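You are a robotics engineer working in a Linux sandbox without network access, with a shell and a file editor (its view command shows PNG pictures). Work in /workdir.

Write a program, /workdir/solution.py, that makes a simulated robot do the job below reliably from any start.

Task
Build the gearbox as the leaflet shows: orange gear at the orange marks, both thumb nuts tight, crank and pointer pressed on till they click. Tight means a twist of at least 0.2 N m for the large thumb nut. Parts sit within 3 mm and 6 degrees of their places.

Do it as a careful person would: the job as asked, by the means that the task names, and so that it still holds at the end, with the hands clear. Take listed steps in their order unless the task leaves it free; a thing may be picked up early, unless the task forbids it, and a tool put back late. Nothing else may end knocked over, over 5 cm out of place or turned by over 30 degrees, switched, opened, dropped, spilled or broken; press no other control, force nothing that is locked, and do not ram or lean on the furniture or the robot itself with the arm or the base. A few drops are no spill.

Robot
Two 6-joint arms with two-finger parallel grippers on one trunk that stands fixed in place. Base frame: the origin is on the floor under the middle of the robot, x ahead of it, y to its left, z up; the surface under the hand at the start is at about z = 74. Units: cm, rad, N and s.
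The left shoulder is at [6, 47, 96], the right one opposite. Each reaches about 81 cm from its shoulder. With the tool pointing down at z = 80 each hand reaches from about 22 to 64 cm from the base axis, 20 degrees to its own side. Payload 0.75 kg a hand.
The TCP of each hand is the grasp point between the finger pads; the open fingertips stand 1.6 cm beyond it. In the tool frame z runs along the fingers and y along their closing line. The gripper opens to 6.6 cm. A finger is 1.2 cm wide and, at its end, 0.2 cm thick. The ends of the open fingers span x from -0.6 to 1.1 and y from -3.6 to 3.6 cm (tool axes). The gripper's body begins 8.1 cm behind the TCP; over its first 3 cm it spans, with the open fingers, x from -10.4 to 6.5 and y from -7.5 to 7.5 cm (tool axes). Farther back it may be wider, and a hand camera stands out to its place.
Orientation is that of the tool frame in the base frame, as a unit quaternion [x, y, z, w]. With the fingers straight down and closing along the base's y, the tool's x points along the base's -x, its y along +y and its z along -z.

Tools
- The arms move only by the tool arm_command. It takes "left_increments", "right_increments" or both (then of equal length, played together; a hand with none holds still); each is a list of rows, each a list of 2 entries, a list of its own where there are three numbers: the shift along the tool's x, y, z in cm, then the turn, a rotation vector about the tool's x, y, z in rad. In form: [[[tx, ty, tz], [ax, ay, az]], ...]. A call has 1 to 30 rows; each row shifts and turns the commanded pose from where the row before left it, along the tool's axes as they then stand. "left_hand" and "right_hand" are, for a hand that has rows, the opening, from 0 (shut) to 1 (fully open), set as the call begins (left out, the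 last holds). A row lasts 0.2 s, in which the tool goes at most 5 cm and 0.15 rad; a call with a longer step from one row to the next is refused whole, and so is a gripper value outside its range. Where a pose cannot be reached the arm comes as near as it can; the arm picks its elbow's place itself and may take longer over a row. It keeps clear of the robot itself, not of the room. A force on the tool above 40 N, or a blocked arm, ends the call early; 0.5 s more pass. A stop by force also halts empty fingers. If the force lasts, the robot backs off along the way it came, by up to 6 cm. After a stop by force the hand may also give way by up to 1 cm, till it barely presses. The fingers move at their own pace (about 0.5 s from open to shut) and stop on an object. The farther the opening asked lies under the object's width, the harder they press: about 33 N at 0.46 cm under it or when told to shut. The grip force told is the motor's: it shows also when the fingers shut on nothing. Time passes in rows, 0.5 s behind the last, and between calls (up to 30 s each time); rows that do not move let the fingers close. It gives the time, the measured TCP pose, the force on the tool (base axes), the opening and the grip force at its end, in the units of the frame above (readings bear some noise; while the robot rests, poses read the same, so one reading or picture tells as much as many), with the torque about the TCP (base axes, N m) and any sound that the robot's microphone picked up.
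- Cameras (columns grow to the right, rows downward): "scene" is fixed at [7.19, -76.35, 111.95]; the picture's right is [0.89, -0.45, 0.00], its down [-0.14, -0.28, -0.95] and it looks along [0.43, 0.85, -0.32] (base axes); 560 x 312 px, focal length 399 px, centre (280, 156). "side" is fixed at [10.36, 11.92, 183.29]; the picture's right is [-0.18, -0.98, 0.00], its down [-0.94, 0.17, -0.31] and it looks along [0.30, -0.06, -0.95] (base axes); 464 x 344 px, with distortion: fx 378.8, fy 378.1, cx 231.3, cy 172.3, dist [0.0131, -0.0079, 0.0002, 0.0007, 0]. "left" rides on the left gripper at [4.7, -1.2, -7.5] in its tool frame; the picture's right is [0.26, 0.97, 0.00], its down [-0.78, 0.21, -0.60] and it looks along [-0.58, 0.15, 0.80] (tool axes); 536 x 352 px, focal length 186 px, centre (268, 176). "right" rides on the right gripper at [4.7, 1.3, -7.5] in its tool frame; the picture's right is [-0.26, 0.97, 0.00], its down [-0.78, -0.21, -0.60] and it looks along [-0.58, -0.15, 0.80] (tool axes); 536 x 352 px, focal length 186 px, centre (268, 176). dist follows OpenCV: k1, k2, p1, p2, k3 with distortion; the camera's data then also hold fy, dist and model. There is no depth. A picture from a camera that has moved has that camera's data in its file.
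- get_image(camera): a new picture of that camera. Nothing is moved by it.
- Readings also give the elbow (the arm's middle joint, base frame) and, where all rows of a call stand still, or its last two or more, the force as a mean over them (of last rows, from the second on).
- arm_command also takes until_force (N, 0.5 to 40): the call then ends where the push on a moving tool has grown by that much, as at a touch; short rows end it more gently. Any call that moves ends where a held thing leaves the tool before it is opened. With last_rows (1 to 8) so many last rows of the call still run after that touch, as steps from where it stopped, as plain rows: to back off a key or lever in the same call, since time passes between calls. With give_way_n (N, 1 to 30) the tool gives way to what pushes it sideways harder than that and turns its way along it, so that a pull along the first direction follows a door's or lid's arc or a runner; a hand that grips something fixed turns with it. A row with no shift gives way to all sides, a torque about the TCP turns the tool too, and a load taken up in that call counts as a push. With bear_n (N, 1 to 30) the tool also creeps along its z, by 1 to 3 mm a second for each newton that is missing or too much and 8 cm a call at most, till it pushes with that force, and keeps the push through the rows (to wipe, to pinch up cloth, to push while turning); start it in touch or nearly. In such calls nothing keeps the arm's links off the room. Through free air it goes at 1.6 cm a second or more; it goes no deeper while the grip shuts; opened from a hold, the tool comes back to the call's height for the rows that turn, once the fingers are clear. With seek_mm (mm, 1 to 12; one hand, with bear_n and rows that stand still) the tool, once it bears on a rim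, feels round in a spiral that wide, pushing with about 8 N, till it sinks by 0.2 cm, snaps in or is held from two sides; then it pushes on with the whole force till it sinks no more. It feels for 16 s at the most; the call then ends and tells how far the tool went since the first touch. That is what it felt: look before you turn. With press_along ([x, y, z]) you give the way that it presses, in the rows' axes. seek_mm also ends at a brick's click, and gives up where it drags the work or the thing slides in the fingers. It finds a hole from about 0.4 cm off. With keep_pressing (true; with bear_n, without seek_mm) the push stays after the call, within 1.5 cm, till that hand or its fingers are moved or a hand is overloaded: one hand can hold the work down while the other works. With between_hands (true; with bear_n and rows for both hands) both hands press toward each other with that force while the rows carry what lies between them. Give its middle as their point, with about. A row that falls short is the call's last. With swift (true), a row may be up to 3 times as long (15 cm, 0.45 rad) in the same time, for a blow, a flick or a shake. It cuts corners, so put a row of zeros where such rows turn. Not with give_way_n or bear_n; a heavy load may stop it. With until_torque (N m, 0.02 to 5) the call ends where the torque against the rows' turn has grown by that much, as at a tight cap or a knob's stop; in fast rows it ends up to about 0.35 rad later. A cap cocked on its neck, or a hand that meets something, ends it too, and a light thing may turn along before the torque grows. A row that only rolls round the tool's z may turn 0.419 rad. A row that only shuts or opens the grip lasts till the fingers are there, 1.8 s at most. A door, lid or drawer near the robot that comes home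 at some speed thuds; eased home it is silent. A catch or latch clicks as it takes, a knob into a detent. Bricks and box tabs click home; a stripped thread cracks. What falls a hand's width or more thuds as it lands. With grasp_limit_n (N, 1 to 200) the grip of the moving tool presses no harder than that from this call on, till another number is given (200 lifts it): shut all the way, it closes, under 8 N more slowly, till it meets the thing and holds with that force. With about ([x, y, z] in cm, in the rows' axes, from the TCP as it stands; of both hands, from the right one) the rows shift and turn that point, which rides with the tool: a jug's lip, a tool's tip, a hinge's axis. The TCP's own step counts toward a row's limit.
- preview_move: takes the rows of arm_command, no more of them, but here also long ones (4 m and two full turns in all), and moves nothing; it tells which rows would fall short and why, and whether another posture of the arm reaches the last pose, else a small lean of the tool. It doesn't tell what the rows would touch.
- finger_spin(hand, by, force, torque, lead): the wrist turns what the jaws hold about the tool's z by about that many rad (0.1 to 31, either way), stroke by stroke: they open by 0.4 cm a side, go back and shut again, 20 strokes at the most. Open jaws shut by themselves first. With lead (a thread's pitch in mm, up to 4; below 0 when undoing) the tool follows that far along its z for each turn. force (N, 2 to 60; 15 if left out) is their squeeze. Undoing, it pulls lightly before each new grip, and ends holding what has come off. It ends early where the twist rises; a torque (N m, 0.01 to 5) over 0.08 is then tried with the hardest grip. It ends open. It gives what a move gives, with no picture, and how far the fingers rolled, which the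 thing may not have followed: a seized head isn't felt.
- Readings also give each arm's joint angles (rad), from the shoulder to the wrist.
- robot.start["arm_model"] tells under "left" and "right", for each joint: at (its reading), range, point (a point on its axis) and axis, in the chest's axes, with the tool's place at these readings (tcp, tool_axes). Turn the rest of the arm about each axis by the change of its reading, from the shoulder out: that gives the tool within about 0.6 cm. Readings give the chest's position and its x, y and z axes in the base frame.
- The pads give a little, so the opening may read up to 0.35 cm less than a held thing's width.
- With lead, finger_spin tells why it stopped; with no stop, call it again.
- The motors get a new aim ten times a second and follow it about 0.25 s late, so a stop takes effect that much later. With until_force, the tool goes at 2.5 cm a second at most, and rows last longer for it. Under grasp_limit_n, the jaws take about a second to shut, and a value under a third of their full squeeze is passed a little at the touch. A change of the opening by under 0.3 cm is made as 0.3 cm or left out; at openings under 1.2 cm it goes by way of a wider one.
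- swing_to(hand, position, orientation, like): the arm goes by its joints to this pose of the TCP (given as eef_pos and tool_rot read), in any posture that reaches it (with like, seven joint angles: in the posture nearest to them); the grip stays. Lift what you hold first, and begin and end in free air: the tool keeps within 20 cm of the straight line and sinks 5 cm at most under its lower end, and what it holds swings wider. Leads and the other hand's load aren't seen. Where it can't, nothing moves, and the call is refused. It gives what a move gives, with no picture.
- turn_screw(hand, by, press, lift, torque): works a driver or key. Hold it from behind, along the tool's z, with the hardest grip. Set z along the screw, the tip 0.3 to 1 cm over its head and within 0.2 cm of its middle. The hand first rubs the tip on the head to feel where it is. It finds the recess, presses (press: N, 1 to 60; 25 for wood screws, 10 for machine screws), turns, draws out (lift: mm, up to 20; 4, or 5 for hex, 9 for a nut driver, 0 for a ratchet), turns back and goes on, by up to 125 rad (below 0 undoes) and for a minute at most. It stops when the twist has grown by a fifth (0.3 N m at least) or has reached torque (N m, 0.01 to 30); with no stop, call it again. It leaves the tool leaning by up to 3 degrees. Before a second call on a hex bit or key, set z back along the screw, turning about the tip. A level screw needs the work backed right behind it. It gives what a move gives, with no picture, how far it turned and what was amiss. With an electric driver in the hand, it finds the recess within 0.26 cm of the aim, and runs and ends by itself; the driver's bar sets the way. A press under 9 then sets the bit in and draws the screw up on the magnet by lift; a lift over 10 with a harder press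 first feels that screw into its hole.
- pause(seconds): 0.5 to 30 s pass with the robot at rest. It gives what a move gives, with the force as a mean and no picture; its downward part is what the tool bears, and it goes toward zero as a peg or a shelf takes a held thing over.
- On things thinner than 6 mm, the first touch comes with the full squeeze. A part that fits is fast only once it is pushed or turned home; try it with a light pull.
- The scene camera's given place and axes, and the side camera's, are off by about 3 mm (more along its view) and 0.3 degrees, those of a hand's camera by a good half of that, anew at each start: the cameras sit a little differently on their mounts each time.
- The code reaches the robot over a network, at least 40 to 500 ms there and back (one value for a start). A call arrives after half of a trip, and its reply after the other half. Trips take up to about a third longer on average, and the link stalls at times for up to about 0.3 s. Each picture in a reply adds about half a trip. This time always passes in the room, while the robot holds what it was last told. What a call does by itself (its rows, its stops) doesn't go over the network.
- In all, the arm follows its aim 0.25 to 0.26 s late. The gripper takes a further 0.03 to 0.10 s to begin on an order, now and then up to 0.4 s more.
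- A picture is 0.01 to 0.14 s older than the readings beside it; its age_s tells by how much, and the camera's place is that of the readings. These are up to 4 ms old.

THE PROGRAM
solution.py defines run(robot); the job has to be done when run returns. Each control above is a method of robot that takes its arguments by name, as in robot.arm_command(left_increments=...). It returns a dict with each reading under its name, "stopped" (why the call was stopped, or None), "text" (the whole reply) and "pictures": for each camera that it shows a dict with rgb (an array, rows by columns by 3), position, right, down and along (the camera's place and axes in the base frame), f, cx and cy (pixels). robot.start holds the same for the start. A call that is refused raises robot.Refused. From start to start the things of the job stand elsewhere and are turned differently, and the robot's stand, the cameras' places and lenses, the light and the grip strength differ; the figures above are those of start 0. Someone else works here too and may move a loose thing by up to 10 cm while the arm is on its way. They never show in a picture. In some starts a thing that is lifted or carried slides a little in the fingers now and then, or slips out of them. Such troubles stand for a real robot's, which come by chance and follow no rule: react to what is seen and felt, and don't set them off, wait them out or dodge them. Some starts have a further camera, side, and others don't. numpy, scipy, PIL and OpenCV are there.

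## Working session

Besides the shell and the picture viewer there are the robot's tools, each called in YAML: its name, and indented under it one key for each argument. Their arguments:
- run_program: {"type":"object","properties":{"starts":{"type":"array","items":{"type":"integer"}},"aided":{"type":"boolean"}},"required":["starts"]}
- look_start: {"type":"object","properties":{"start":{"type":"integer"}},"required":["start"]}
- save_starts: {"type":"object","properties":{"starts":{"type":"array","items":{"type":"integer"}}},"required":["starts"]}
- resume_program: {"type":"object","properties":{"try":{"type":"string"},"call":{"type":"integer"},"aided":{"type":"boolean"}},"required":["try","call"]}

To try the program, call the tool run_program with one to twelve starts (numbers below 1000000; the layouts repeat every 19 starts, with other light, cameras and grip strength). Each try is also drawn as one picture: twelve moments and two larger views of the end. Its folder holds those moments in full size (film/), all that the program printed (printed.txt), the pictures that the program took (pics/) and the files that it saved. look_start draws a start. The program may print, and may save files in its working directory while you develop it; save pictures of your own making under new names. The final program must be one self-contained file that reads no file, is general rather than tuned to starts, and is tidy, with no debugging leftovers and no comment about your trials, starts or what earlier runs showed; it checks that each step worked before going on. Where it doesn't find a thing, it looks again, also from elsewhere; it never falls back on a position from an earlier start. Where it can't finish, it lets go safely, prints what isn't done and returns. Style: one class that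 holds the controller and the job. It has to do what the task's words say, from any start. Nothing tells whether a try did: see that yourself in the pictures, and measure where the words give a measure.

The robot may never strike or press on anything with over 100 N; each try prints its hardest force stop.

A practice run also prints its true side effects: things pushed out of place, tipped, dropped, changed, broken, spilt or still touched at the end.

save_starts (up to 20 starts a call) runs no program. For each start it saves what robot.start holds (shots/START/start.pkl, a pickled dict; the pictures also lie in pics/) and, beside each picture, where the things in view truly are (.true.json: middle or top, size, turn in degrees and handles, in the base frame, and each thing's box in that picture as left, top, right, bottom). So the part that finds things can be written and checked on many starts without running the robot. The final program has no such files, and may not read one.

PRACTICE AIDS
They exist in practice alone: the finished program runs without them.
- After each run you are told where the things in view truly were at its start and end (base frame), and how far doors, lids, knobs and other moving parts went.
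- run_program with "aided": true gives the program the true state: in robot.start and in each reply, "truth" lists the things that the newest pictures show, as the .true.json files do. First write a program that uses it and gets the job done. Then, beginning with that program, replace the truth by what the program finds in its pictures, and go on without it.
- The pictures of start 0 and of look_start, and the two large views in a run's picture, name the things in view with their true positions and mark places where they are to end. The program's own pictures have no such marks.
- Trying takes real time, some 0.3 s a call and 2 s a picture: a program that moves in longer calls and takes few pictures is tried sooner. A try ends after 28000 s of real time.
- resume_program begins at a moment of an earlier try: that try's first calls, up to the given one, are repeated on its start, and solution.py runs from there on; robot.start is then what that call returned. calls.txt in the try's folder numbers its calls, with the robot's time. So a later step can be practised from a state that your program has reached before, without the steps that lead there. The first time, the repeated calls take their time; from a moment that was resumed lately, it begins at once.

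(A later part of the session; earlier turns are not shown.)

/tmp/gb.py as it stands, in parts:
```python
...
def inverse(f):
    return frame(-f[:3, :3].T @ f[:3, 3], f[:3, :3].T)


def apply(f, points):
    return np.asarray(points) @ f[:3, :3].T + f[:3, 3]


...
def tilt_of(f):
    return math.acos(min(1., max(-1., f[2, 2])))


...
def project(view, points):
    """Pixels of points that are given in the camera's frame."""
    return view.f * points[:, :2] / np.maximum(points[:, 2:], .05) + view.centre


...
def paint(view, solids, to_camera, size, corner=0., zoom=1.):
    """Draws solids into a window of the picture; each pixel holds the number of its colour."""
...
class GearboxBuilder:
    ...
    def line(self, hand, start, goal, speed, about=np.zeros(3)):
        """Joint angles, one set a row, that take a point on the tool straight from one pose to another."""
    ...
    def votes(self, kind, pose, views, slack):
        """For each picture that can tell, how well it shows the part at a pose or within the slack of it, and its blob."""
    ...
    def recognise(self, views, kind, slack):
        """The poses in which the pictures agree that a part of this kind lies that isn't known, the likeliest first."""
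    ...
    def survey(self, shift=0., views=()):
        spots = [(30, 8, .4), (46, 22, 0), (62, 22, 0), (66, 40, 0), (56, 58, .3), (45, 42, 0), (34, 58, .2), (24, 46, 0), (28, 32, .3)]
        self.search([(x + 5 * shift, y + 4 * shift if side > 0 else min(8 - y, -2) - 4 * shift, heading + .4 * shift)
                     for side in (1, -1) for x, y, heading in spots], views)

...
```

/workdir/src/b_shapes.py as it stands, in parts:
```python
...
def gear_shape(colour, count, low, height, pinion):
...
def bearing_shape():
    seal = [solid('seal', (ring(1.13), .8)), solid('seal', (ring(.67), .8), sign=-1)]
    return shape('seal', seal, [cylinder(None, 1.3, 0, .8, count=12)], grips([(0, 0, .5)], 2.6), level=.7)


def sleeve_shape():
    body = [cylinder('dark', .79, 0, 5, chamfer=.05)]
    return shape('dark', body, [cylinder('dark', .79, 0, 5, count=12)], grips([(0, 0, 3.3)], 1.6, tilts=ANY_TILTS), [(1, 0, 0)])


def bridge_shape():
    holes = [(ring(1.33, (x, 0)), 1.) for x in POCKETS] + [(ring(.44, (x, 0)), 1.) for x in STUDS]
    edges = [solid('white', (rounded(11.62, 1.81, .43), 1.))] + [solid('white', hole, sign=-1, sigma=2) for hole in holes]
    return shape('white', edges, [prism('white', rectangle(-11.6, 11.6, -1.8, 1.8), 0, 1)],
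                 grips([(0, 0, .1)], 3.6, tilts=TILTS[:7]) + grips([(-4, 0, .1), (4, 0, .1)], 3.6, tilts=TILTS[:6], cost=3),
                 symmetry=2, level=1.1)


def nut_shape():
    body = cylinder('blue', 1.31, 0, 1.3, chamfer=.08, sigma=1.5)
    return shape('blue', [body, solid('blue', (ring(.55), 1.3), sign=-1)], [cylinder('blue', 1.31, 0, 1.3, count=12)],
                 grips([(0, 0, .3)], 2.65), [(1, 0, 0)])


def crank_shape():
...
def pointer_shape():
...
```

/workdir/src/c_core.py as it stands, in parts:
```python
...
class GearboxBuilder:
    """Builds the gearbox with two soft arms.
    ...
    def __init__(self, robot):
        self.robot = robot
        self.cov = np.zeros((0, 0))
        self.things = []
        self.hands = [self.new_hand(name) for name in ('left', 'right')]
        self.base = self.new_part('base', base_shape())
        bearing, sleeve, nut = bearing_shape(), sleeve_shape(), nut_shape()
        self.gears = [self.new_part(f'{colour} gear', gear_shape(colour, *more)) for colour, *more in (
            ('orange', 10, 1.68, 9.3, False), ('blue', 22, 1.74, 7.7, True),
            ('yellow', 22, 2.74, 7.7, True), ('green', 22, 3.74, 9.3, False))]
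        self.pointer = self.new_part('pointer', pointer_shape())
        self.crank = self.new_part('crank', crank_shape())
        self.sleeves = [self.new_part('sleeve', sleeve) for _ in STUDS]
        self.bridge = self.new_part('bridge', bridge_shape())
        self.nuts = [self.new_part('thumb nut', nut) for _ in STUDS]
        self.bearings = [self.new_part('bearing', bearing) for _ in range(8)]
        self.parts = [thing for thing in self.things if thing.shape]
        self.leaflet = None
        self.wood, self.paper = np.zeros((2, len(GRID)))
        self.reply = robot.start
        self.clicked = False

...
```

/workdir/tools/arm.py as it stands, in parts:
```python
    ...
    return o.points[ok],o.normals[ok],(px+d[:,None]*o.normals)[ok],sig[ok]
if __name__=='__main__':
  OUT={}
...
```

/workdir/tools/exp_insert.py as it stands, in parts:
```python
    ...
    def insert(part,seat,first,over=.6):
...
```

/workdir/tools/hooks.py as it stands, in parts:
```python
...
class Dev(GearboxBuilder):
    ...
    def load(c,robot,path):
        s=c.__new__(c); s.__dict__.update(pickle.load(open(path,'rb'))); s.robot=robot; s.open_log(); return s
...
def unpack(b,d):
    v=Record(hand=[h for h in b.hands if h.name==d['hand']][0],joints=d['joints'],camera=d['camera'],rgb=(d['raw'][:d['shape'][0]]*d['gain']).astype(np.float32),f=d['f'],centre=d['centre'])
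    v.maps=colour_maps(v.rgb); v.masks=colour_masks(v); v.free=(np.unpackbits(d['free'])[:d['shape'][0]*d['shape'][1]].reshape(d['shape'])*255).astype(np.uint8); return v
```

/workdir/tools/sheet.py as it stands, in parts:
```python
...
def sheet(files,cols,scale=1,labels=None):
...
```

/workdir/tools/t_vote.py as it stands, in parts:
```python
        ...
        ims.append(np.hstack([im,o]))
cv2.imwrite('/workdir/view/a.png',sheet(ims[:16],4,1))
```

run_program:
  starts: [67,68,69,70,71,72,73,74,75]
  aided: true

```text
start 67: the program ran to its end; ended at 266 s after 118 calls; force stops 0; side effects: none; picture: runs/028_start67/film.png
truly, at the start (base frame, cm): gearbox base middle [44.8, 14.1, 79.0], turned -83.0 degrees; orange gear shaft middle [60.9, 50.9, 78.6], turned 21.0 degrees; blue gear shaft middle [69.3, 46.1, 77.8], turned -61.0 degrees; yellow gear shaft middle [34.6, 46.7, 77.8], turned -68.0 degrees; green gear shaft middle [32.2, 56.6, 78.6], turned 143.0 degrees; red-sealed bearing middle [48.8, -3.4, 75.3], turned -87.0 degrees; red-sealed bearing middle [49.0, -8.3, 75.3], turned -87.0 degrees; red-sealed bearing middle [49.2, -13.3, 75.3], turned -87.0 degrees; red-sealed bearing middle [49.5, -18.3, 75.3], turned -87.0 degrees; red-sealed bearing middle [42.6, -3.6, 75.3], turned -87.0 degrees; red-sealed bearing middle [42.8, -8.6, 75.3], turned -87.0 degrees; red-sealed bearing middle [43.1, -13.6, 75.3], turned -87.0 degrees; red-sealed bearing middle [43.3, -18.6, 75.3], turned -87.0 degrees; bearing bridge middle [55.5, -13.0, 75.8], turned -87.0 degrees; pillar sleeve middle [33.5, 19.3, 76.5], turned -11.0 degrees; pillar sleeve middle [54.0, 15.2, 76.5], turned 14.0 degrees
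truly, at the end (base frame, cm): gearbox base middle [44.8, 14.1, 79.0], turned -83.0 degrees; orange gear shaft middle [60.9, 50.9, 78.6], turned 21.0 degrees; blue gear shaft middle [69.3, 46.1, 77.8], turned -61.0 degrees; yellow gear shaft middle [34.6, 46.7, 77.8], turned -68.0 degrees; green gear shaft middle [32.2, 56.6, 78.6], turned 143.0 degrees; red-sealed bearing middle [48.8, -3.4, 75.3], turned -87.0 degrees; red-sealed bearing middle [49.0, -8.3, 75.3], turned -87.0 degrees; red-sealed bearing middle [49.2, -13.3, 75.3], turned -87.0 degrees; red-sealed bearing middle [49.5, -18.3, 75.3], turned -87.0 degrees; red-sealed bearing middle [42.6, -3.6, 75.3], turned -87.0 degrees; red-sealed bearing middle [42.8, -8.6, 75.3], turned -87.0 degrees; red-sealed bearing middle [43.1, -13.6, 75.3], turned -87.0 degrees; red-sealed bearing middle [43.3, -18.6, 75.3], turned -87.0 degrees; bearing bridge middle [55.5, -13.0, 75.8], turned -87.0 degrees; pillar sleeve middle [33.5, 19.3, 76.5], turned -11.0 degrees; pillar sleeve middle [54.0, 15.2, 76.5], turned 14.0 degrees
[] calls 118 cpu 15 missing [] leaflet True

start 68: the program ran to its end; ended at 406 s after 160 calls; force stops 0; side effects: none; picture: runs/028_start68/film.png
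truly, at the start (base frame, cm): gearbox base middle [53.9, 9.4, 79.0], turned -105.0 degrees; orange gear shaft middle [55.9, 55.4, 78.6], turned 139.0 degrees; blue gear shaft middle [58.4, 31.7, 78.2], turned 176.0 degrees; yellow gear shaft middle [44.2, 58.9, 77.8], turned 17.0 degrees; green gear shaft middle [39.1, 29.0, 78.6], turned 130.0 degrees; red-sealed bearing middle [54.0, -8.5, 75.3], turned -90.0 degrees; red-sealed bearing middle [54.0, -13.5, 75.3], turned -90.0 degrees; red-sealed bearing middle [54.0, -18.5, 75.3], turned -90.0 degrees; red-sealed bearing middle [54.0, -23.5, 75.3], turned -90.0 degrees; red-sealed bearing middle [47.8, -8.5, 75.3], turned -90.0 degrees; red-sealed bearing middle [47.8, -13.5, 75.3], turned -90.0 degrees; red-sealed bearing middle [47.8, -18.5, 75.3], turned -90.0 degrees; red-sealed bearing middle [47.8, -23.5, 75.3], turned -90.0 degrees; bearing bridge middle [60.3, -18.5, 75.8], turned -90.0 degrees; pillar sleeve middle [40.1, 20.5, 76.5], turned 83.0 degrees; pillar sleeve middle [41.5, 7.4, 76.5], turned -7.0 degrees
truly, at the end (base frame, cm): gearbox base middle [53.9, 9.4, 79.0], turned -105.0 degrees; orange gear shaft middle [55.9, 55.4, 78.6], turned 139.0 degrees; blue gear shaft middle [58.4, 31.7, 78.2], turned 176.0 degrees; yellow gear shaft middle [44.2, 58.9, 77.8], turned 17.0 degrees; green gear shaft middle [39.1, 29.0, 78.6], turned 130.0 degrees; red-sealed bearing middle [54.0, -8.5, 75.3], turned -90.0 degrees; red-sealed bearing middle [54.0, -13.5, 75.3], turned -90.0 degrees; red-sealed bearing middle [54.0, -18.5, 75.3], turned -90.0 degrees; red-sealed bearing middle [54.0, -23.5, 75.3], turned -90.0 degrees; red-sealed bearing middle [47.8, -8.5, 75.3], turned -90.0 degrees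; red-sealed bearing middle [47.8, -13.5, 75.3], turned -90.0 degrees; red-sealed bearing middle [47.8, -18.5, 75.3], turned -90.0 degrees; red-sealed bearing middle [47.8, -23.5, 75.3], turned -90.0 degrees; bearing bridge middle [60.3, -18.5, 75.8], turned -90.0 degrees; pillar sleeve middle [40.1, 20.5, 76.5], turned 83.0 degrees; pillar sleeve middle [41.5, 7.4, 76.5], turned -7.0 degrees
['MISSING pillar sleeve [40.1, 20.5, 76.5] t0', 'OFF pillar sleeve [-0.3 -0.9 -0.1] tilt 3/0'] calls 160 cpu 33 missing ['sleeve'] leaflet True

start 69: the program ran to its end; ended at 292 s after 129 calls; force stops 0; side effects: none; picture: runs/028_start69/film.png
truly, at the start (base frame, cm): gearbox base middle [52.0, 5.0, 79.0], turned -90.0 degrees; orange gear shaft middle [68.6, 33.4, 78.6], turned 12.0 degrees; blue gear shaft middle [62.3, 14.6, 77.8], turned 53.0 degrees; yellow gear shaft middle [54.9, 27.2, 78.2], turned 92.0 degrees; green gear shaft middle [36.5, 25.6, 78.6], turned -31.0 degrees; red-sealed bearing middle [55.3, -13.8, 75.3], turned -93.0 degrees; red-sealed bearing middle [55.1, -18.8, 75.3], turned -93.0 degrees; red-sealed bearing middle [54.8, -23.8, 75.3], turned -93.0 degrees; red-sealed bearing middle [54.5, -28.8, 75.3], turned -93.0 degrees; red-sealed bearing middle [49.2, -13.5, 75.3], turned -93.0 degrees; red-sealed bearing middle [48.9, -18.5, 75.3], turned -93.0 degrees; red-sealed bearing middle [48.6, -23.5, 75.3], turned -93.0 degrees; red-sealed bearing middle [48.3, -28.5, 75.3], turned -93.0 degrees; bearing bridge middle [61.1, -24.2, 75.8], turned -93.0 degrees; pillar sleeve middle [36.0, 10.3, 76.5], turned -104.0 degrees; pillar sleeve middle [50.9, 53.1, 76.5], turned -132.0 degrees
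truly, at the end (base frame, cm): gearbox base middle [52.0, 5.0, 79.0], turned -90.0 degrees; orange gear shaft middle [68.6, 33.4, 78.6], turned 12.0 degrees; blue gear shaft middle [62.3, 14.6, 77.8], turned 53.0 degrees; yellow gear shaft middle [54.9, 27.2, 78.2], turned 92.0 degrees; green gear shaft middle [36.5, 25.6, 78.6], turned -31.0 degrees; red-sealed bearing middle [55.3, -13.8, 75.3], turned -93.0 degrees; red-sealed bearing middle [55.1, -18.8, 75.3], turned -93.0 degrees; red-sealed bearing middle [54.8, -23.8, 75.3], turned -93.0 degrees; red-sealed bearing middle [54.5, -28.8, 75.3], turned -93.0 degrees; red-sealed bearing middle [49.2, -13.5, 75.3], turned -93.0 degrees; red-sealed bearing middle [48.9, -18.5, 75.3], turned -93.0 degrees; red-sealed bearing middle [48.6, -23.5, 75.3], turned -93.0 degrees; red-sealed bearing middle [48.3, -28.5, 75.3], turned -93.0 degrees; bearing bridge middle [61.1, -24.2, 75.8], turned -93.0 degrees; pillar sleeve middle [36.0, 10.3, 76.5], turned -104.0 degrees; pillar sleeve middle [50.9, 53.1, 76.5], turned -132.0 degrees
[] calls 129 cpu 16 missing ['crank'] leaflet True

start 70: the program ran to its end; ended at 319 s after 142 calls; force stops 0; side effects: none; picture: runs/028_start70/film.png
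truly, at the start (base frame, cm): gearbox base middle [43.8, -5.6, 79.0], turned -83.0 degrees; orange gear shaft middle [49.9, 27.5, 79.0], turned 162.0 degrees; blue gear shaft middle [27.9, 31.0, 77.8], turned 91.0 degrees; yellow gear shaft middle [48.6, 42.0, 77.8], turned 123.0 degrees; green gear shaft middle [32.2, 42.4, 78.6], turned 155.0 degrees; red-sealed bearing middle [46.4, -24.5, 75.3], turned -100.0 degrees; red-sealed bearing middle [45.5, -29.4, 75.3], turned -100.0 degrees; red-sealed bearing middle [44.6, -34.4, 75.3], turned -100.0 degrees; red-sealed bearing middle [43.7, -39.3, 75.3], turned -100.0 degrees; red-sealed bearing middle [40.3, -23.4, 75.3], turned -100.0 degrees; red-sealed bearing middle [39.4, -28.3, 75.3], turned -100.0 degrees; red-sealed bearing middle [38.5, -33.3, 75.3], turned -100.0 degrees; red-sealed bearing middle [37.6, -38.2, 75.3], turned -100.0 degrees; bearing bridge middle [50.8, -35.5, 75.8], turned -100.0 degrees; pillar sleeve middle [22.2, 22.2, 76.5], turned 88.0 degrees; pillar sleeve middle [30.1, 20.1, 76.5], turned -60.0 degrees
truly, at the end (base frame, cm): gearbox base middle [43.8, -5.6, 79.0], turned -83.0 degrees; orange gear shaft middle [49.9, 27.5, 79.0], turned 162.0 degrees; blue gear shaft middle [27.9, 31.0, 77.8], turned 91.0 degrees; yellow gear shaft middle [48.6, 42.0, 77.8], turned 123.0 degrees; green gear shaft middle [32.2, 42.4, 78.6], turned 155.0 degrees; red-sealed bearing middle [46.4, -24.5, 75.3], turned -100.0 degrees; red-sealed bearing middle [45.5, -29.4, 75.3], turned -100.0 degrees; red-sealed bearing middle [44.6, -34.4, 75.3], turned -100.0 degrees; red-sealed bearing middle [43.7, -39.3, 75.3], turned -100.0 degrees; red-sealed bearing middle [40.3, -23.4, 75.3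], turned -100.0 degrees; red-sealed bearing middle [39.4, -28.3, 75.3], turned -100.0 degrees; red-sealed bearing middle [38.5, -33.3, 75.3], turned -100.0 degrees; red-sealed bearing middle [37.6, -38.2, 75.3], turned -100.0 degrees; bearing bridge middle [50.8, -35.5, 75.8], turned -100.0 degrees; pillar sleeve middle [22.2, 22.2, 76.5], turned 88.0 degrees; pillar sleeve middle [30.1, 20.1, 76.5], turned -60.0 degrees
['MISSING pillar sleeve [22.2, 22.2, 76.5] t0', 'MISSING pillar sleeve [30.1, 20.1, 76.5] t0'] calls 142 cpu 22 missing ['crank', 'sleeve', 'sleeve'] leaflet True

start 71: the program ran to its end; ended at 272 s after 120 calls; force stops 0; side effects: none; picture: runs/028_start71/film.png
truly, at the start (base frame, cm): gearbox base middle [44.6, 3.6, 79.0], turned -87.0 degrees; orange gear shaft middle [41.7, 23.2, 79.0], turned 36.0 degrees; blue gear shaft middle [52.5, 32.5, 78.2], turned 34.0 degrees; yellow gear shaft middle [28.6, 35.2, 77.8], turned -146.0 degrees; green gear shaft middle [44.9, 51.3, 78.6], turned -15.0 degrees; red-sealed bearing middle [45.4, -14.2, 75.3], turned -90.0 degrees; red-sealed bearing middle [45.4, -19.2, 75.3], turned -90.0 degrees; red-sealed bearing middle [45.4, -24.2, 75.3], turned -90.0 degrees; red-sealed bearing middle [45.4, -29.2, 75.3], turned -90.0 degrees; red-sealed bearing middle [39.2, -14.2, 75.3], turned -90.0 degrees; red-sealed bearing middle [39.2, -19.2, 75.3], turned -90.0 degrees; red-sealed bearing middle [39.2, -24.2, 75.3], turned -90.0 degrees; red-sealed bearing middle [39.2, -29.2, 75.3], turned -90.0 degrees; bearing bridge middle [51.7, -24.2, 75.8], turned -90.0 degrees; pillar sleeve middle [28.9, 2.5, 76.5], turned -16.0 degrees; pillar sleeve middle [57.0, 39.6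, 76.5], turned 91.0 degrees
truly, at the end (base frame, cm): gearbox base middle [44.6, 3.6, 79.0], turned -87.0 degrees; orange gear shaft middle [41.7, 23.2, 79.0], turned 36.0 degrees; blue gear shaft middle [52.5, 32.5, 78.2], turned 34.0 degrees; yellow gear shaft middle [28.6, 35.2, 77.8], turned -146.0 degrees; green gear shaft middle [44.9, 51.3, 78.6], turned -15.0 degrees; red-sealed bearing middle [45.4, -14.2, 75.3], turned -90.0 degrees; red-sealed bearing middle [45.4, -19.2, 75.3], turned -90.0 degrees; red-sealed bearing middle [45.4, -24.2, 75.3], turned -90.0 degrees; red-sealed bearing middle [45.4, -29.2, 75.3], turned -90.0 degrees; red-sealed bearing middle [39.2, -14.2, 75.3], turned -90.0 degrees; red-sealed bearing middle [39.2, -19.2, 75.3], turned -90.0 degrees; red-sealed bearing middle [39.2, -24.2, 75.3], turned -90.0 degrees; red-sealed bearing middle [39.2, -29.2, 75.3], turned -90.0 degrees; bearing bridge middle [51.7, -24.2, 75.8], turned -90.0 degrees; pillar sleeve middle [28.9, 2.5, 76.5], turned -16.0 degrees; pillar sleeve middle [57.0, 39.6, 76.5], turned 91.0 degrees
[] calls 120 cpu 16 missing [] leaflet True

start 72: the program ran to its end; ended at 312 s after 132 calls; force stops 0; side effects: none; picture: runs/028_start72/film.png
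truly, at the start (base frame, cm): gearbox base middle [49.0, 3.7, 79.0], turned -95.0 degrees; orange gear shaft middle [68.1, 45.7, 78.6], turned 47.0 degrees; blue gear shaft middle [33.5, 0.4, 77.8], turned -43.0 degrees; yellow gear shaft middle [58.0, 53.4, 77.8], turned -59.0 degrees; green gear shaft middle [63.9, 33.7, 78.6], turned -120.0 degrees; red-sealed bearing middle [49.0, -13.5, 75.3], turned -90.0 degrees; red-sealed bearing middle [49.0, -18.5, 75.3], turned -90.0 degrees; red-sealed bearing middle [49.0, -23.5, 75.3], turned -90.0 degrees; red-sealed bearing middle [49.0, -28.5, 75.3], turned -90.0 degrees; red-sealed bearing middle [42.8, -13.5, 75.3], turned -90.0 degrees; red-sealed bearing middle [42.8, -18.5, 75.3], turned -90.0 degrees; red-sealed bearing middle [42.8, -23.5, 75.3], turned -90.0 degrees; red-sealed bearing middle [42.8, -28.5, 75.3], turned -90.0 degrees; bearing bridge middle [55.3, -23.5, 75.8], turned -90.0 degrees; pillar sleeve middle [34.7, 9.0, 76.5], turned 105.0 degrees; pillar sleeve middle [40.1, 43.0, 76.9], turned -161.0 degrees
truly, at the end (base frame, cm): gearbox base middle [49.0, 3.7, 79.0], turned -95.0 degrees; orange gear shaft middle [68.1, 45.7, 78.6], turned 47.0 degrees; blue gear shaft middle [33.5, 0.4, 77.8], turned -43.0 degrees; yellow gear shaft middle [58.0, 53.4, 77.8], turned -59.0 degrees; green gear shaft middle [63.9, 33.7, 78.6], turned -120.0 degrees; red-sealed bearing middle [49.0, -13.5, 75.3], turned -90.0 degrees; red-sealed bearing middle [49.0, -18.5, 75.3], turned -90.0 degrees; red-sealed bearing middle [49.0, -23.5, 75.3], turned -90.0 degrees; red-sealed bearing middle [49.0, -28.5, 75.3], turned -90.0 degrees; red-sealed bearing middle [42.8, -13.5, 75.3], turned -90.0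 degrees; red-sealed bearing middle [42.8, -18.5, 75.3], turned -90.0 degrees; red-sealed bearing middle [42.8, -23.5, 75.3], turned -90.0 degrees; red-sealed bearing middle [42.8, -28.5, 75.3], turned -90.0 degrees; bearing bridge middle [55.3, -23.5, 75.8], turned -90.0 degrees; pillar sleeve middle [34.7, 9.0, 76.5], turned 105.0 degrees; pillar sleeve middle [40.1, 43.0, 76.9], turned -161.0 degrees
['MISSING pillar sleeve [34.7, 9.0, 76.5] t0', 'OFF orange gear shaft [ 0.9 -0.7 -0.1] tilt 1/0', 'OFF yellow gear shaft [ 0.8 -0.5 -0. ] tilt 0/0', 'OFF green gear shaft [ 0.7 -0.7  0.1] tilt 0/0'] calls 132 cpu 21 missing ['crank'] leaflet True

start 73: the program ran to its end; ended at 378 s after 144 calls; force stops 0; side effects: none; picture: runs/028_start73/film.png
truly, at the start (base frame, cm): gearbox base middle [47.2, 10.9, 79.0], turned -88.0 degrees; orange gear shaft middle [39.5, 54.7, 78.6], turned 49.0 degrees; blue gear shaft middle [32.0, 7.6, 77.8], turned 114.0 degrees; yellow gear shaft middle [67.3, 44.7, 77.8], turned -50.0 degrees; green gear shaft middle [57.5, 36.8, 79.0], turned -112.0 degrees; red-sealed bearing middle [49.9, -8.9, 75.3], turned -87.0 degrees; red-sealed bearing middle [50.1, -13.9, 75.3], turned -87.0 degrees; red-sealed bearing middle [50.4, -18.9, 75.3], turned -87.0 degrees; red-sealed bearing middle [50.7, -23.9, 75.3], turned -87.0 degrees; red-sealed bearing middle [43.7, -9.3, 75.3], turned -87.0 degrees; red-sealed bearing middle [44.0, -14.3, 75.3], turned -87.0 degrees; red-sealed bearing middle [44.2, -19.3, 75.3], turned -87.0 degrees; red-sealed bearing middle [44.5, -24.3, 75.3], turned -87.0 degrees; bearing bridge middle [56.7, -18.6, 75.8], turned -87.0 degrees; pillar sleeve middle [35.6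, 39.3, 76.5], turned -48.0 degrees; pillar sleeve middle [50.8, 31.0, 76.9], turned 124.0 degrees
truly, at the end (base frame, cm): gearbox base middle [47.2, 10.9, 79.0], turned -88.0 degrees; orange gear shaft middle [39.5, 54.7, 78.6], turned 49.0 degrees; blue gear shaft middle [32.0, 7.6, 77.8], turned 114.0 degrees; yellow gear shaft middle [67.3, 44.7, 77.8], turned -50.0 degrees; green gear shaft middle [57.5, 36.8, 79.0], turned -112.0 degrees; red-sealed bearing middle [49.9, -8.9, 75.3], turned -87.0 degrees; red-sealed bearing middle [50.1, -13.9, 75.3], turned -87.0 degrees; red-sealed bearing middle [50.4, -18.9, 75.3], turned -87.0 degrees; red-sealed bearing middle [50.7, -23.9, 75.3], turned -87.0 degrees; red-sealed bearing middle [43.7, -9.3, 75.3], turned -87.0 degrees; red-sealed bearing middle [44.0, -14.3, 75.3], turned -87.0 degrees; red-sealed bearing middle [44.2, -19.3, 75.3], turned -87.0 degrees; red-sealed bearing middle [44.5, -24.3, 75.3], turned -87.0 degrees; bearing bridge middle [56.7, -18.6, 75.8], turned -87.0 degrees; pillar sleeve middle [35.6, 39.3, 76.5], turned -48.0 degrees; pillar sleeve middle [50.8, 31.0, 76.9], turned 124.0 degrees
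['MISSING pillar sleeve [50.8, 31.0, 76.9] t0'] calls 144 cpu 18 missing ['sleeve'] leaflet True

start 74: the program ran to its end; ended at 355 s after 143 calls; force stops 0; side effects: none; picture: runs/028_start74/film.png
truly, at the start (base frame, cm): gearbox base middle [49.0, 4.5, 79.0], turned -98.0 degrees; orange gear shaft middle [35.1, 12.7, 78.6], turned 132.0 degrees; blue gear shaft middle [52.1, 39.9, 78.2], turned 77.0 degrees; yellow gear shaft middle [47.3, 56.0, 77.8], turned 152.0 degrees; green gear shaft middle [31.2, 3.5, 78.6], turned -69.0 degrees; red-sealed bearing middle [49.2, -13.0, 75.3], turned -91.0 degrees; red-sealed bearing middle [49.1, -18.0, 75.3], turned -91.0 degrees; red-sealed bearing middle [49.1, -23.0, 75.3], turned -91.0 degrees; red-sealed bearing middle [49.0, -28.0, 75.3], turned -91.0 degrees; red-sealed bearing middle [43.0, -13.0, 75.3], turned -91.0 degrees; red-sealed bearing middle [42.9, -18.0, 75.3], turned -91.0 degrees; red-sealed bearing middle [42.9, -23.0, 75.3], turned -91.0 degrees; red-sealed bearing middle [42.8, -28.0, 75.3], turned -91.0 degrees; bearing bridge middle [55.4, -23.1, 75.8], turned -91.0 degrees; pillar sleeve middle [45.5, 43.0, 76.9], turned 69.0 degrees; pillar sleeve middle [40.2, 43.0, 76.9], turned -31.0 degrees
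truly, at the end (base frame, cm): gearbox base middle [49.0, 4.5, 79.0], turned -98.0 degrees; orange gear shaft middle [35.1, 12.7, 78.6], turned 132.0 degrees; blue gear shaft middle [52.1, 39.9, 78.2], turned 77.0 degrees; yellow gear shaft middle [47.3, 56.0, 77.8], turned 152.0 degrees; green gear shaft middle [31.2, 3.5, 78.6], turned -69.0 degrees; red-sealed bearing middle [49.2, -13.0, 75.3], turned -91.0 degrees; red-sealed bearing middle [49.1, -18.0, 75.3], turned -91.0 degrees; red-sealed bearing middle [49.1, -23.0, 75.3], turned -91.0 degrees; red-sealed bearing middle [49.0, -28.0, 75.3], turned -91.0 degrees; red-sealed bearing middle [43.0, -13.0, 75.3], turned -91.0 degrees; red-sealed bearing middle [42.9, -18.0, 75.3], turned -91.0 degrees; red-sealed bearing middle [42.9, -23.0, 75.3], turned -91.0 degrees; red-sealed bearing middle [42.8, -28.0, 75.3], turned -91.0 degrees; bearing bridge middle [55.4, -23.1, 75.8], turned -91.0 degrees; pillar sleeve middle [45.5, 43.0, 76.9], turned 69.0 degrees; pillar sleeve middle [40.2, 43.0, 76.9], turned -31.0 degrees
['MISSING pillar sleeve [45.5, 43.0, 76.9] t0', 'MISSING pillar sleeve [40.2, 43.0, 76.9] t0'] calls 143 cpu 27 missing ['sleeve', 'sleeve'] leaflet True

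start 75: the program ran to its end; ended at 396 s after 141 calls; force stops 0; side effects: none; picture: runs/028_start75/film.png
truly, at the start (base frame, cm): gearbox base middle [49.0, 1.0, 79.0], turned -91.0 degrees; orange gear shaft middle [57.0, 20.4, 79.0], turned -75.0 degrees; blue gear shaft middle [29.9, 46.7, 77.8], turned -11.0 degrees; yellow gear shaft middle [64.7, 34.7, 77.8], turned 177.0 degrees; green gear shaft middle [32.6, 28.5, 78.6], turned -13.0 degrees; red-sealed bearing middle [49.8, -18.2, 75.3], turned -94.0 degrees; red-sealed bearing middle [49.5, -23.2, 75.3], turned -94.0 degrees; red-sealed bearing middle [49.2, -28.2, 75.3], turned -94.0 degrees; red-sealed bearing middle [48.9, -33.2, 75.3], turned -94.0 degrees; red-sealed bearing middle [43.6, -17.8, 75.3], turned -94.0 degrees; red-sealed bearing middle [43.3, -22.8, 75.3], turned -94.0 degrees; red-sealed bearing middle [43.0, -27.8, 75.3], turned -94.0 degrees; red-sealed bearing middle [42.7, -32.8, 75.3], turned -94.0 degrees; bearing bridge middle [55.5, -28.6, 75.8], turned -94.0 degrees; pillar sleeve middle [60.0, 49.3, 76.5], turned 179.0 degrees; pillar sleeve middle [52.9, 22.0, 76.9], turned -155.0 degrees
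truly, at the end (base frame, cm): gearbox base middle [49.0, 1.0, 79.0], turned -91.0 degrees; orange gear shaft middle [57.0, 20.4, 79.0], turned -75.0 degrees; blue gear shaft middle [29.9, 46.7, 77.8], turned -11.0 degrees; yellow gear shaft middle [64.7, 34.7, 77.8], turned 177.0 degrees; green gear shaft middle [32.6, 28.5, 78.6], turned -13.0 degrees; red-sealed bearing middle [49.8, -18.2, 75.3], turned -94.0 degrees; red-sealed bearing middle [49.5, -23.2, 75.3], turned -94.0 degrees; red-sealed bearing middle [49.2, -28.2, 75.3], turned -94.0 degrees; red-sealed bearing middle [48.9, -33.2, 75.3], turned -94.0 degrees; red-sealed bearing middle [43.6, -17.8, 75.3], turned -94.0 degrees; red-sealed bearing middle [43.3, -22.8, 75.3], turned -94.0 degrees; red-sealed bearing middle [43.0, -27.8, 75.3], turned -94.0 degrees; red-sealed bearing middle [42.7, -32.8, 75.3], turned -94.0 degrees; bearing bridge middle [55.5, -28.6, 75.8], turned -94.0 degrees; pillar sleeve middle [60.0, 49.3, 76.5], turned 179.0 degrees; pillar sleeve middle [52.9, 22.0, 76.9], turned -155.0 degrees
['MISSING pillar sleeve [52.9, 22.0, 76.9] t0'] calls 141 cpu 26 missing ['sleeve'] leaflet True
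```

```bash
cd /workdir; for d in runs/027_* runs/028_*; do echo "== $d"; grep -E "INSPECT" $d/log.txt | grep -F -e "-> []" | cut -d']' -f2- | cut -c10-70 | tr '\n' ';' | sed 's/ -> \[\]//g; s/  */ /g'; echo; done
```

```text
== runs/027_start57
green gear [48.2 30.1 77.1];
== runs/027_start58
blue gear [39.7 27.5 78. ];
== runs/027_start59

== runs/027_start60
blue gear [62. 35.5 77.6];
== runs/027_start61

== runs/027_start62
crank [46.1 18.5 75.3];
== runs/027_start63
crank [48.4 37.6 75.3];sleeve [61.8 -0.4 75. ];
== runs/027_start64
sleeve [ 55.5 -16.3 75. ];
== runs/027_start65
sleeve [ 57.1 -15.9 75. ];sleeve [15. 61.7 75. ];
== runs/027_start66

== runs/028_start67

== runs/028_start68
crank [50.6 26.5 76.1];sleeve [39.8 19.1 76.7];sleeve [57.5 32.7 75. ];sleeve [15. 61.2 75. ];sleeve [27.2 27.8 75. ];
== runs/028_start69
crank [34.2 3.3 75.3];crank [56. 13. 75.3];
== runs/028_start70
crank [31. 4.7 75.3];sleeve [18. 0.5 75. ];sleeve [46.8 33.2 75. ];sleeve [21.9 24.6 75. ];sleeve [39.1 31.4 76.7];sleeve [ 46.1 -45.5 75. ];
== runs/028_start71

== runs/028_start72
crank [40.7 24.8 75.3];sleeve [35.3 8.3 76.7];sleeve [15.4 61.2 75. ];
== runs/028_start73
sleeve [50.9 30.8 76.7];sleeve [ 57.3 -50.5 75. ];sleeve [57.3 39.2 75. ];sleeve [33.8 70.8 76.7];
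== runs/028_start74
sleeve [15.7 61. 76.7];sleeve [ 47.6 -29.1 75. ];sleeve [46.1 42.9 76.7];sleeve [40. 43.7 76.7];sleeve [23.3 54.3 76.7];
== runs/028_start75
sleeve [55.1 22.3 75. ];sleeve [15. 61.2 75. ];sleeve [ 55.4 -31.1 76.7];sleeve [57.9 23.7 76.7];
```

```bash
cd /workdir/tools; cat > insp.py <<'EOF'
from hooks import *
def loadi(f):
    d=pickle.load(open(f,'rb')); b=GearboxBuilder.__new__(GearboxBuilder); b.__dict__.update(pickle.loads(d['state']))
    fresh={'sleeve':sleeve_shape(),'crank':crank_shape(),'pointer':pointer_shape(),'thumb nut':nut_shape(),'bearing':bearing_shape(),'bridge':bridge_shape()}
    for c,*m in (('orange', 10, 1.68, 9.3, False), ('blue', 22, 1.74, 7.7, True),('yellow', 22, 2.74, 7.7, True), ('green', 22, 3.74, 9.3, False)): fresh[c+' gear']=gear_shape(c,*m)
    for p in b.parts:
        if p.name in fresh: p.shape=fresh[p.name]
    V=[unpack(b,v) for v in d['views']]; d['kind']=fresh.get(d.get('name')); return d,b,V
def tile(b,v,kind,place,pose=None,size=170,span=2.6):
    c=apply(inverse(v.camera),place); px=project(v,c[None])[0]
    w=max(span*max(kind.radius,2.2)*v.f/c[2],30); M=np.c_[np.eye(2)*size/w,size/2-px*size/w]
    im=cv2.warpAffine((255*np.clip(v.rgb[...,::-1]/255,0,1)**.8).astype(np.uint8),M,(size,size))
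    ms=v.masks[kind.colour]; m=cv2.warpAffine((sum(x.astype(np.uint8) for x in ms)*(240//len(ms))).astype(np.uint8),M,(size,size),flags=0)
    dr=np.zeros_like(m) if pose is None else cv2.warpAffine((paint(v,kind.looks,inverse(v.camera)@pose,v.free.shape)==COLOURS.index(kind.colour)).astype(np.uint8)*255,M,(size,size),flags=0)
    u=cv2.warpAffine((~v.usable).astype(np.uint8)*150,M,(size,size),flags=0)
    return np.hstack([im,np.dstack([u,m,dr])])
def files(pattern='02[78]*'): return sorted(glob.glob(f'/workdir/runs/{pattern}/insp/*.pkl'))
def find(start,name,xy):
    for f in files(f'0*_start{start}'):
        d=pickle.load(open(f,'rb'))
        if d['name'].startswith(name) and np.linalg.norm(d['place'][:2]-xy)<1.5: return f
if __name__=='__main__':
    rows=[]
    for a in sys.argv[1:]:
        s,name,x,y=a.split(','); d,b,V=loadi(find(s,name,np.array([float(x),float(y)]))); kind=d['kind']
        F=b.recognise(V,kind,.4); near=[f for f in F if np.linalg.norm((f.centre-d['place'])[:2])<4]
        print(a,[(f.centre.round(1),round(f.value,2),f.views,round(np.degrees(tilt_of(f.pose))),f.rests) for f in near],[len(v.blobs) for v in V],[(t['centre'],t['tilt']) for t in d['truth'] if np.linalg.norm(np.subtract(t['centre'],d['place'])[:2])<3.5])
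        if near: print('   votes',[[(round(x[0],2),x[1]) for x in b.votes(kind,near[0].pose,[v],.4)] for v in V])
        T=[tile(b,v,kind,d['place'],near[0].pose if near else None) for v in V]; T+=[np.zeros_like(T[0])]*(3-len(T)); rows.append(np.hstack(T))
    cv2.imwrite('/workdir/view/a.png',np.vstack(rows))
EOF
python insp.py 74,sleeve,46.1,42.9 74,sleeve,40,43.7 73,sleeve,50.9,30.8 72,sleeve,35.3,8.3 68,sleeve,39.8,19.1 70,sleeve,21.9,24.6 75,sleeve,55.1,22.3 2>&1 | sed 's/np.float[0-9]*//g; s/array//g'
```

```text
74,sleeve,46.1,42.9 [(([45.7, 42.8, 76.3]), (0.51), 2, 0, True)] [14, 11, 12] [([45.5, 43.0, 76.9], 0)]
   votes [[((0.58), 1.0)], [((0.6), 1.0)], [((0.38), 1.0)]]
74,sleeve,40,43.7 [] [17, 10, 6] [([40.2, 43.0, 76.9], 0)]
73,sleeve,50.9,30.8 [(([51.1, 30.7, 76.3]), (0.57), 2, 0, True)] [14, 7, 7] [([50.8, 31.0, 76.9], 0)]
   votes [[((0.42), 1.0)], [((0.65), 1.0)], [((0.69), 1.0)]]
72,sleeve,35.3,8.3 [(([35.3,  8.5, 76.4]), (0.48), 1, 0, True)] [12, 6, 24] [([34.7, 9.0, 76.5], 0)]
   votes [[((0.47), 1.0)], [(0.25, 1.0)], [((0.74), 1.0)]]
68,sleeve,39.8,19.1 [(([39.9, 19.7, 76.4]), (0.55), 2, 0, True)] [11, 23, 21] [([40.1, 20.5, 76.5], 0)]
   votes [[((0.69), 1.0)], [(0.25, 1.0)], [((0.76), 1.0)]]
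70,sleeve,21.9,24.6 [] [5, 19, 9] [([22.2, 22.2, 76.5], 0)]
75,sleeve,55.1,22.3 [(([55.4, 22.4, 75. ]), (0.49), 2, 90, True)] [17, 13, 10] [([57.0, 20.4, 79.0], 0), ([52.9, 22.0, 76.9], 0)]
   votes [[((0.7), 1.0)], [((0.35), 1.0)], [((0.55), 1.0)]]
```

View /workdir/view/a.png

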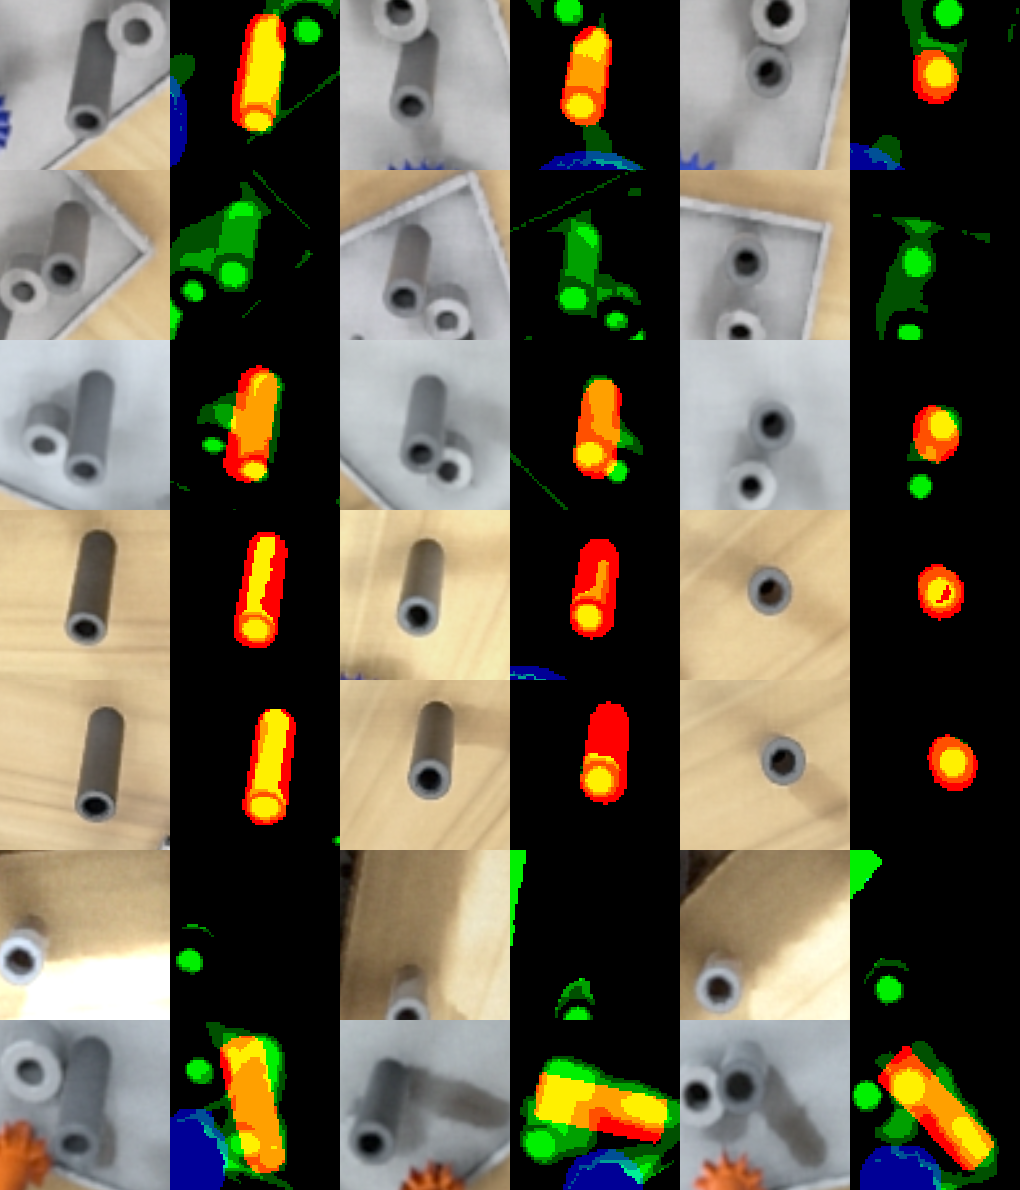

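```bash
cd /workdir/tools; python insp.py 62,crank,46.1,18.5 63,crank,48.4,37.6 69,crank,34.2,3.3 70,crank,31,4.7 72,crank,40.7,24.8 58,blue,39.7,27.5 60,blue,62,35.5 57,green,48.2,30.1 2>&1 | sed 's/np.float[0-9]*//g; s/array//g'; python - <<'EOF'
import pickle,glob,collections
C=collections.defaultdict(list)
for f in glob.glob('/workdir/runs/02[78]*/survey.pkl'):
    for t in pickle.load(open(f,'rb'))['truth']: C[t['name']].append(t)
for n,L in C.items(): print(n,len(L),L[0].get('size'),sorted(set(t['foot_top_z'][1] for t in L))[:6],sorted(set(t['tilt'] for t in L)))
EOF
```

```text
62,crank,46.1,18.5 [] [0, 1, 0] []
63,crank,48.4,37.6 [(([48.5, 37.5, 75.2]), (0.6), 3, 95, True)] [1, 1, 1] []
   votes [[((0.53), 1.0)], [((0.68), 1.0)], [((0.72), 1.0)]]
69,crank,34.2,3.3 [] [1, 1, 2] []
70,crank,31,4.7 [] [1, 0, 0] []
72,crank,40.7,24.8 [(([40.7, 24.4, 75.2]), (0.58), 3, 95, True)] [1, 1, 1] []
   votes [[((0.52), 1.0)], [((0.7), 1.0)], [((0.65), 1.0)]]
58,blue,39.7,27.5 [] [0, 0, 0] [([39.5, 27.3, 78.2], 0)]
60,blue,62,35.5 [] [0, 0, 0] [([62.2, 35.9, 77.8], 0)]
57,green,48.2,30.1 [(([47.7, 30.1, 77.2]), (0.53), 1, 56, True)] [1, 0, 0] [([47.7, 30.5, 77.4], 55)]
   votes [[((0.91), 1.0)], [(0.25, 0.5)], [(0.25, 0.5)]]
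large thumb nut 1 [2.6, 2.6, 1.3] [75.7] [0]
gearbox base 19 [24.0, 9.0, 9.9] [83.9] [0]
orange gear shaft 19 [2.9, 2.8, 9.3] [83.3, 83.7] [0]
blue gear shaft 19 [5.9, 5.9, 7.7] [81.7, 82.1] [0]
yellow gear shaft 19 [5.9, 5.9, 7.7] [81.7, 82.1, 82.4] [0, 14]
green gear shaft 19 [5.9, 5.9, 9.3] [83.3, 83.4, 83.7] [0, 55]
red-sealed bearing 152 [2.6, 2.6, 0.8] [75.7] [0]
bearing bridge 19 [23.2, 3.6, 1.0] [76.3] [0]
pillar sleeve 38 [1.6, 1.6, 5.0] [79.0, 79.4] [0]
```

View /workdir/view/a.png

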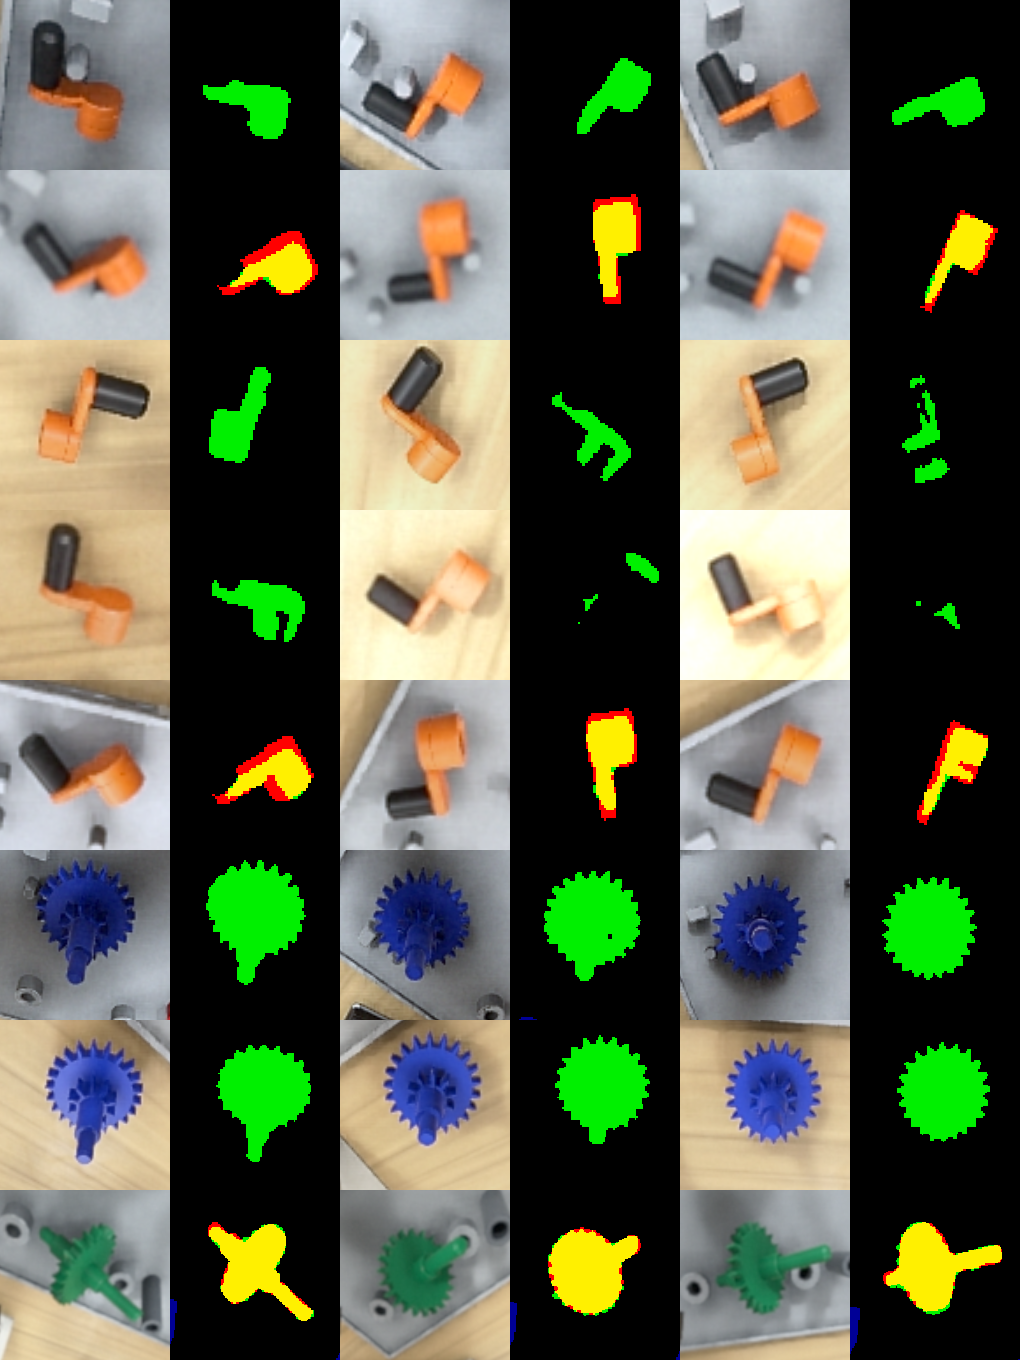

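```bash
cd /workdir/tools; cat > /tmp/lf.py <<'EOF'
import sys; sys.path.insert(0,'/workdir/tools')
from insp import *
ims=[]
for r in sorted(glob.glob('/workdir/runs/02[78]*')):
    d=pickle.load(open(r+'/s0.pkl','rb')); b=GearboxBuilder.__new__(GearboxBuilder); b.__dict__.update(d)
    s=pickle.loads(pickle.load(open(r+'/survey.pkl','rb'))['state'])
    W=b.wood.reshape(AREA[1]-AREA[0]); P=b.paper.reshape(W.shape)
    im=np.dstack([P*200,np.clip(W,0,1)*160+P*60,np.clip(-W,0,1)*90+np.clip(W,0,1)*160]).clip(0,255).astype(np.uint8)[::-1,::-1]
    im=cv2.resize(im,None,fx=2,fy=2,interpolation=0)
    for L,col in((s['leaflet'],(0,0,255)),(b.leaflet,(0,255,0))):
        if L is None: continue
        e=apply(L,[[-21,0,0],[21,0,0]]); p=[(int((AREA[1,1]-y)*2),int((AREA[1,0]-x)*2)) for x,y,_ in e]; cv2.line(im,p[0],p[1],col,1)
    cv2.putText(im,r[-2:],(2,145),0,.5,(255,255,255)); ims.append(im)
cv2.imwrite('/workdir/view/a.png',sheet(ims,4,1))
EOF
python /tmp/lf.py
```

```text
(no output)
```

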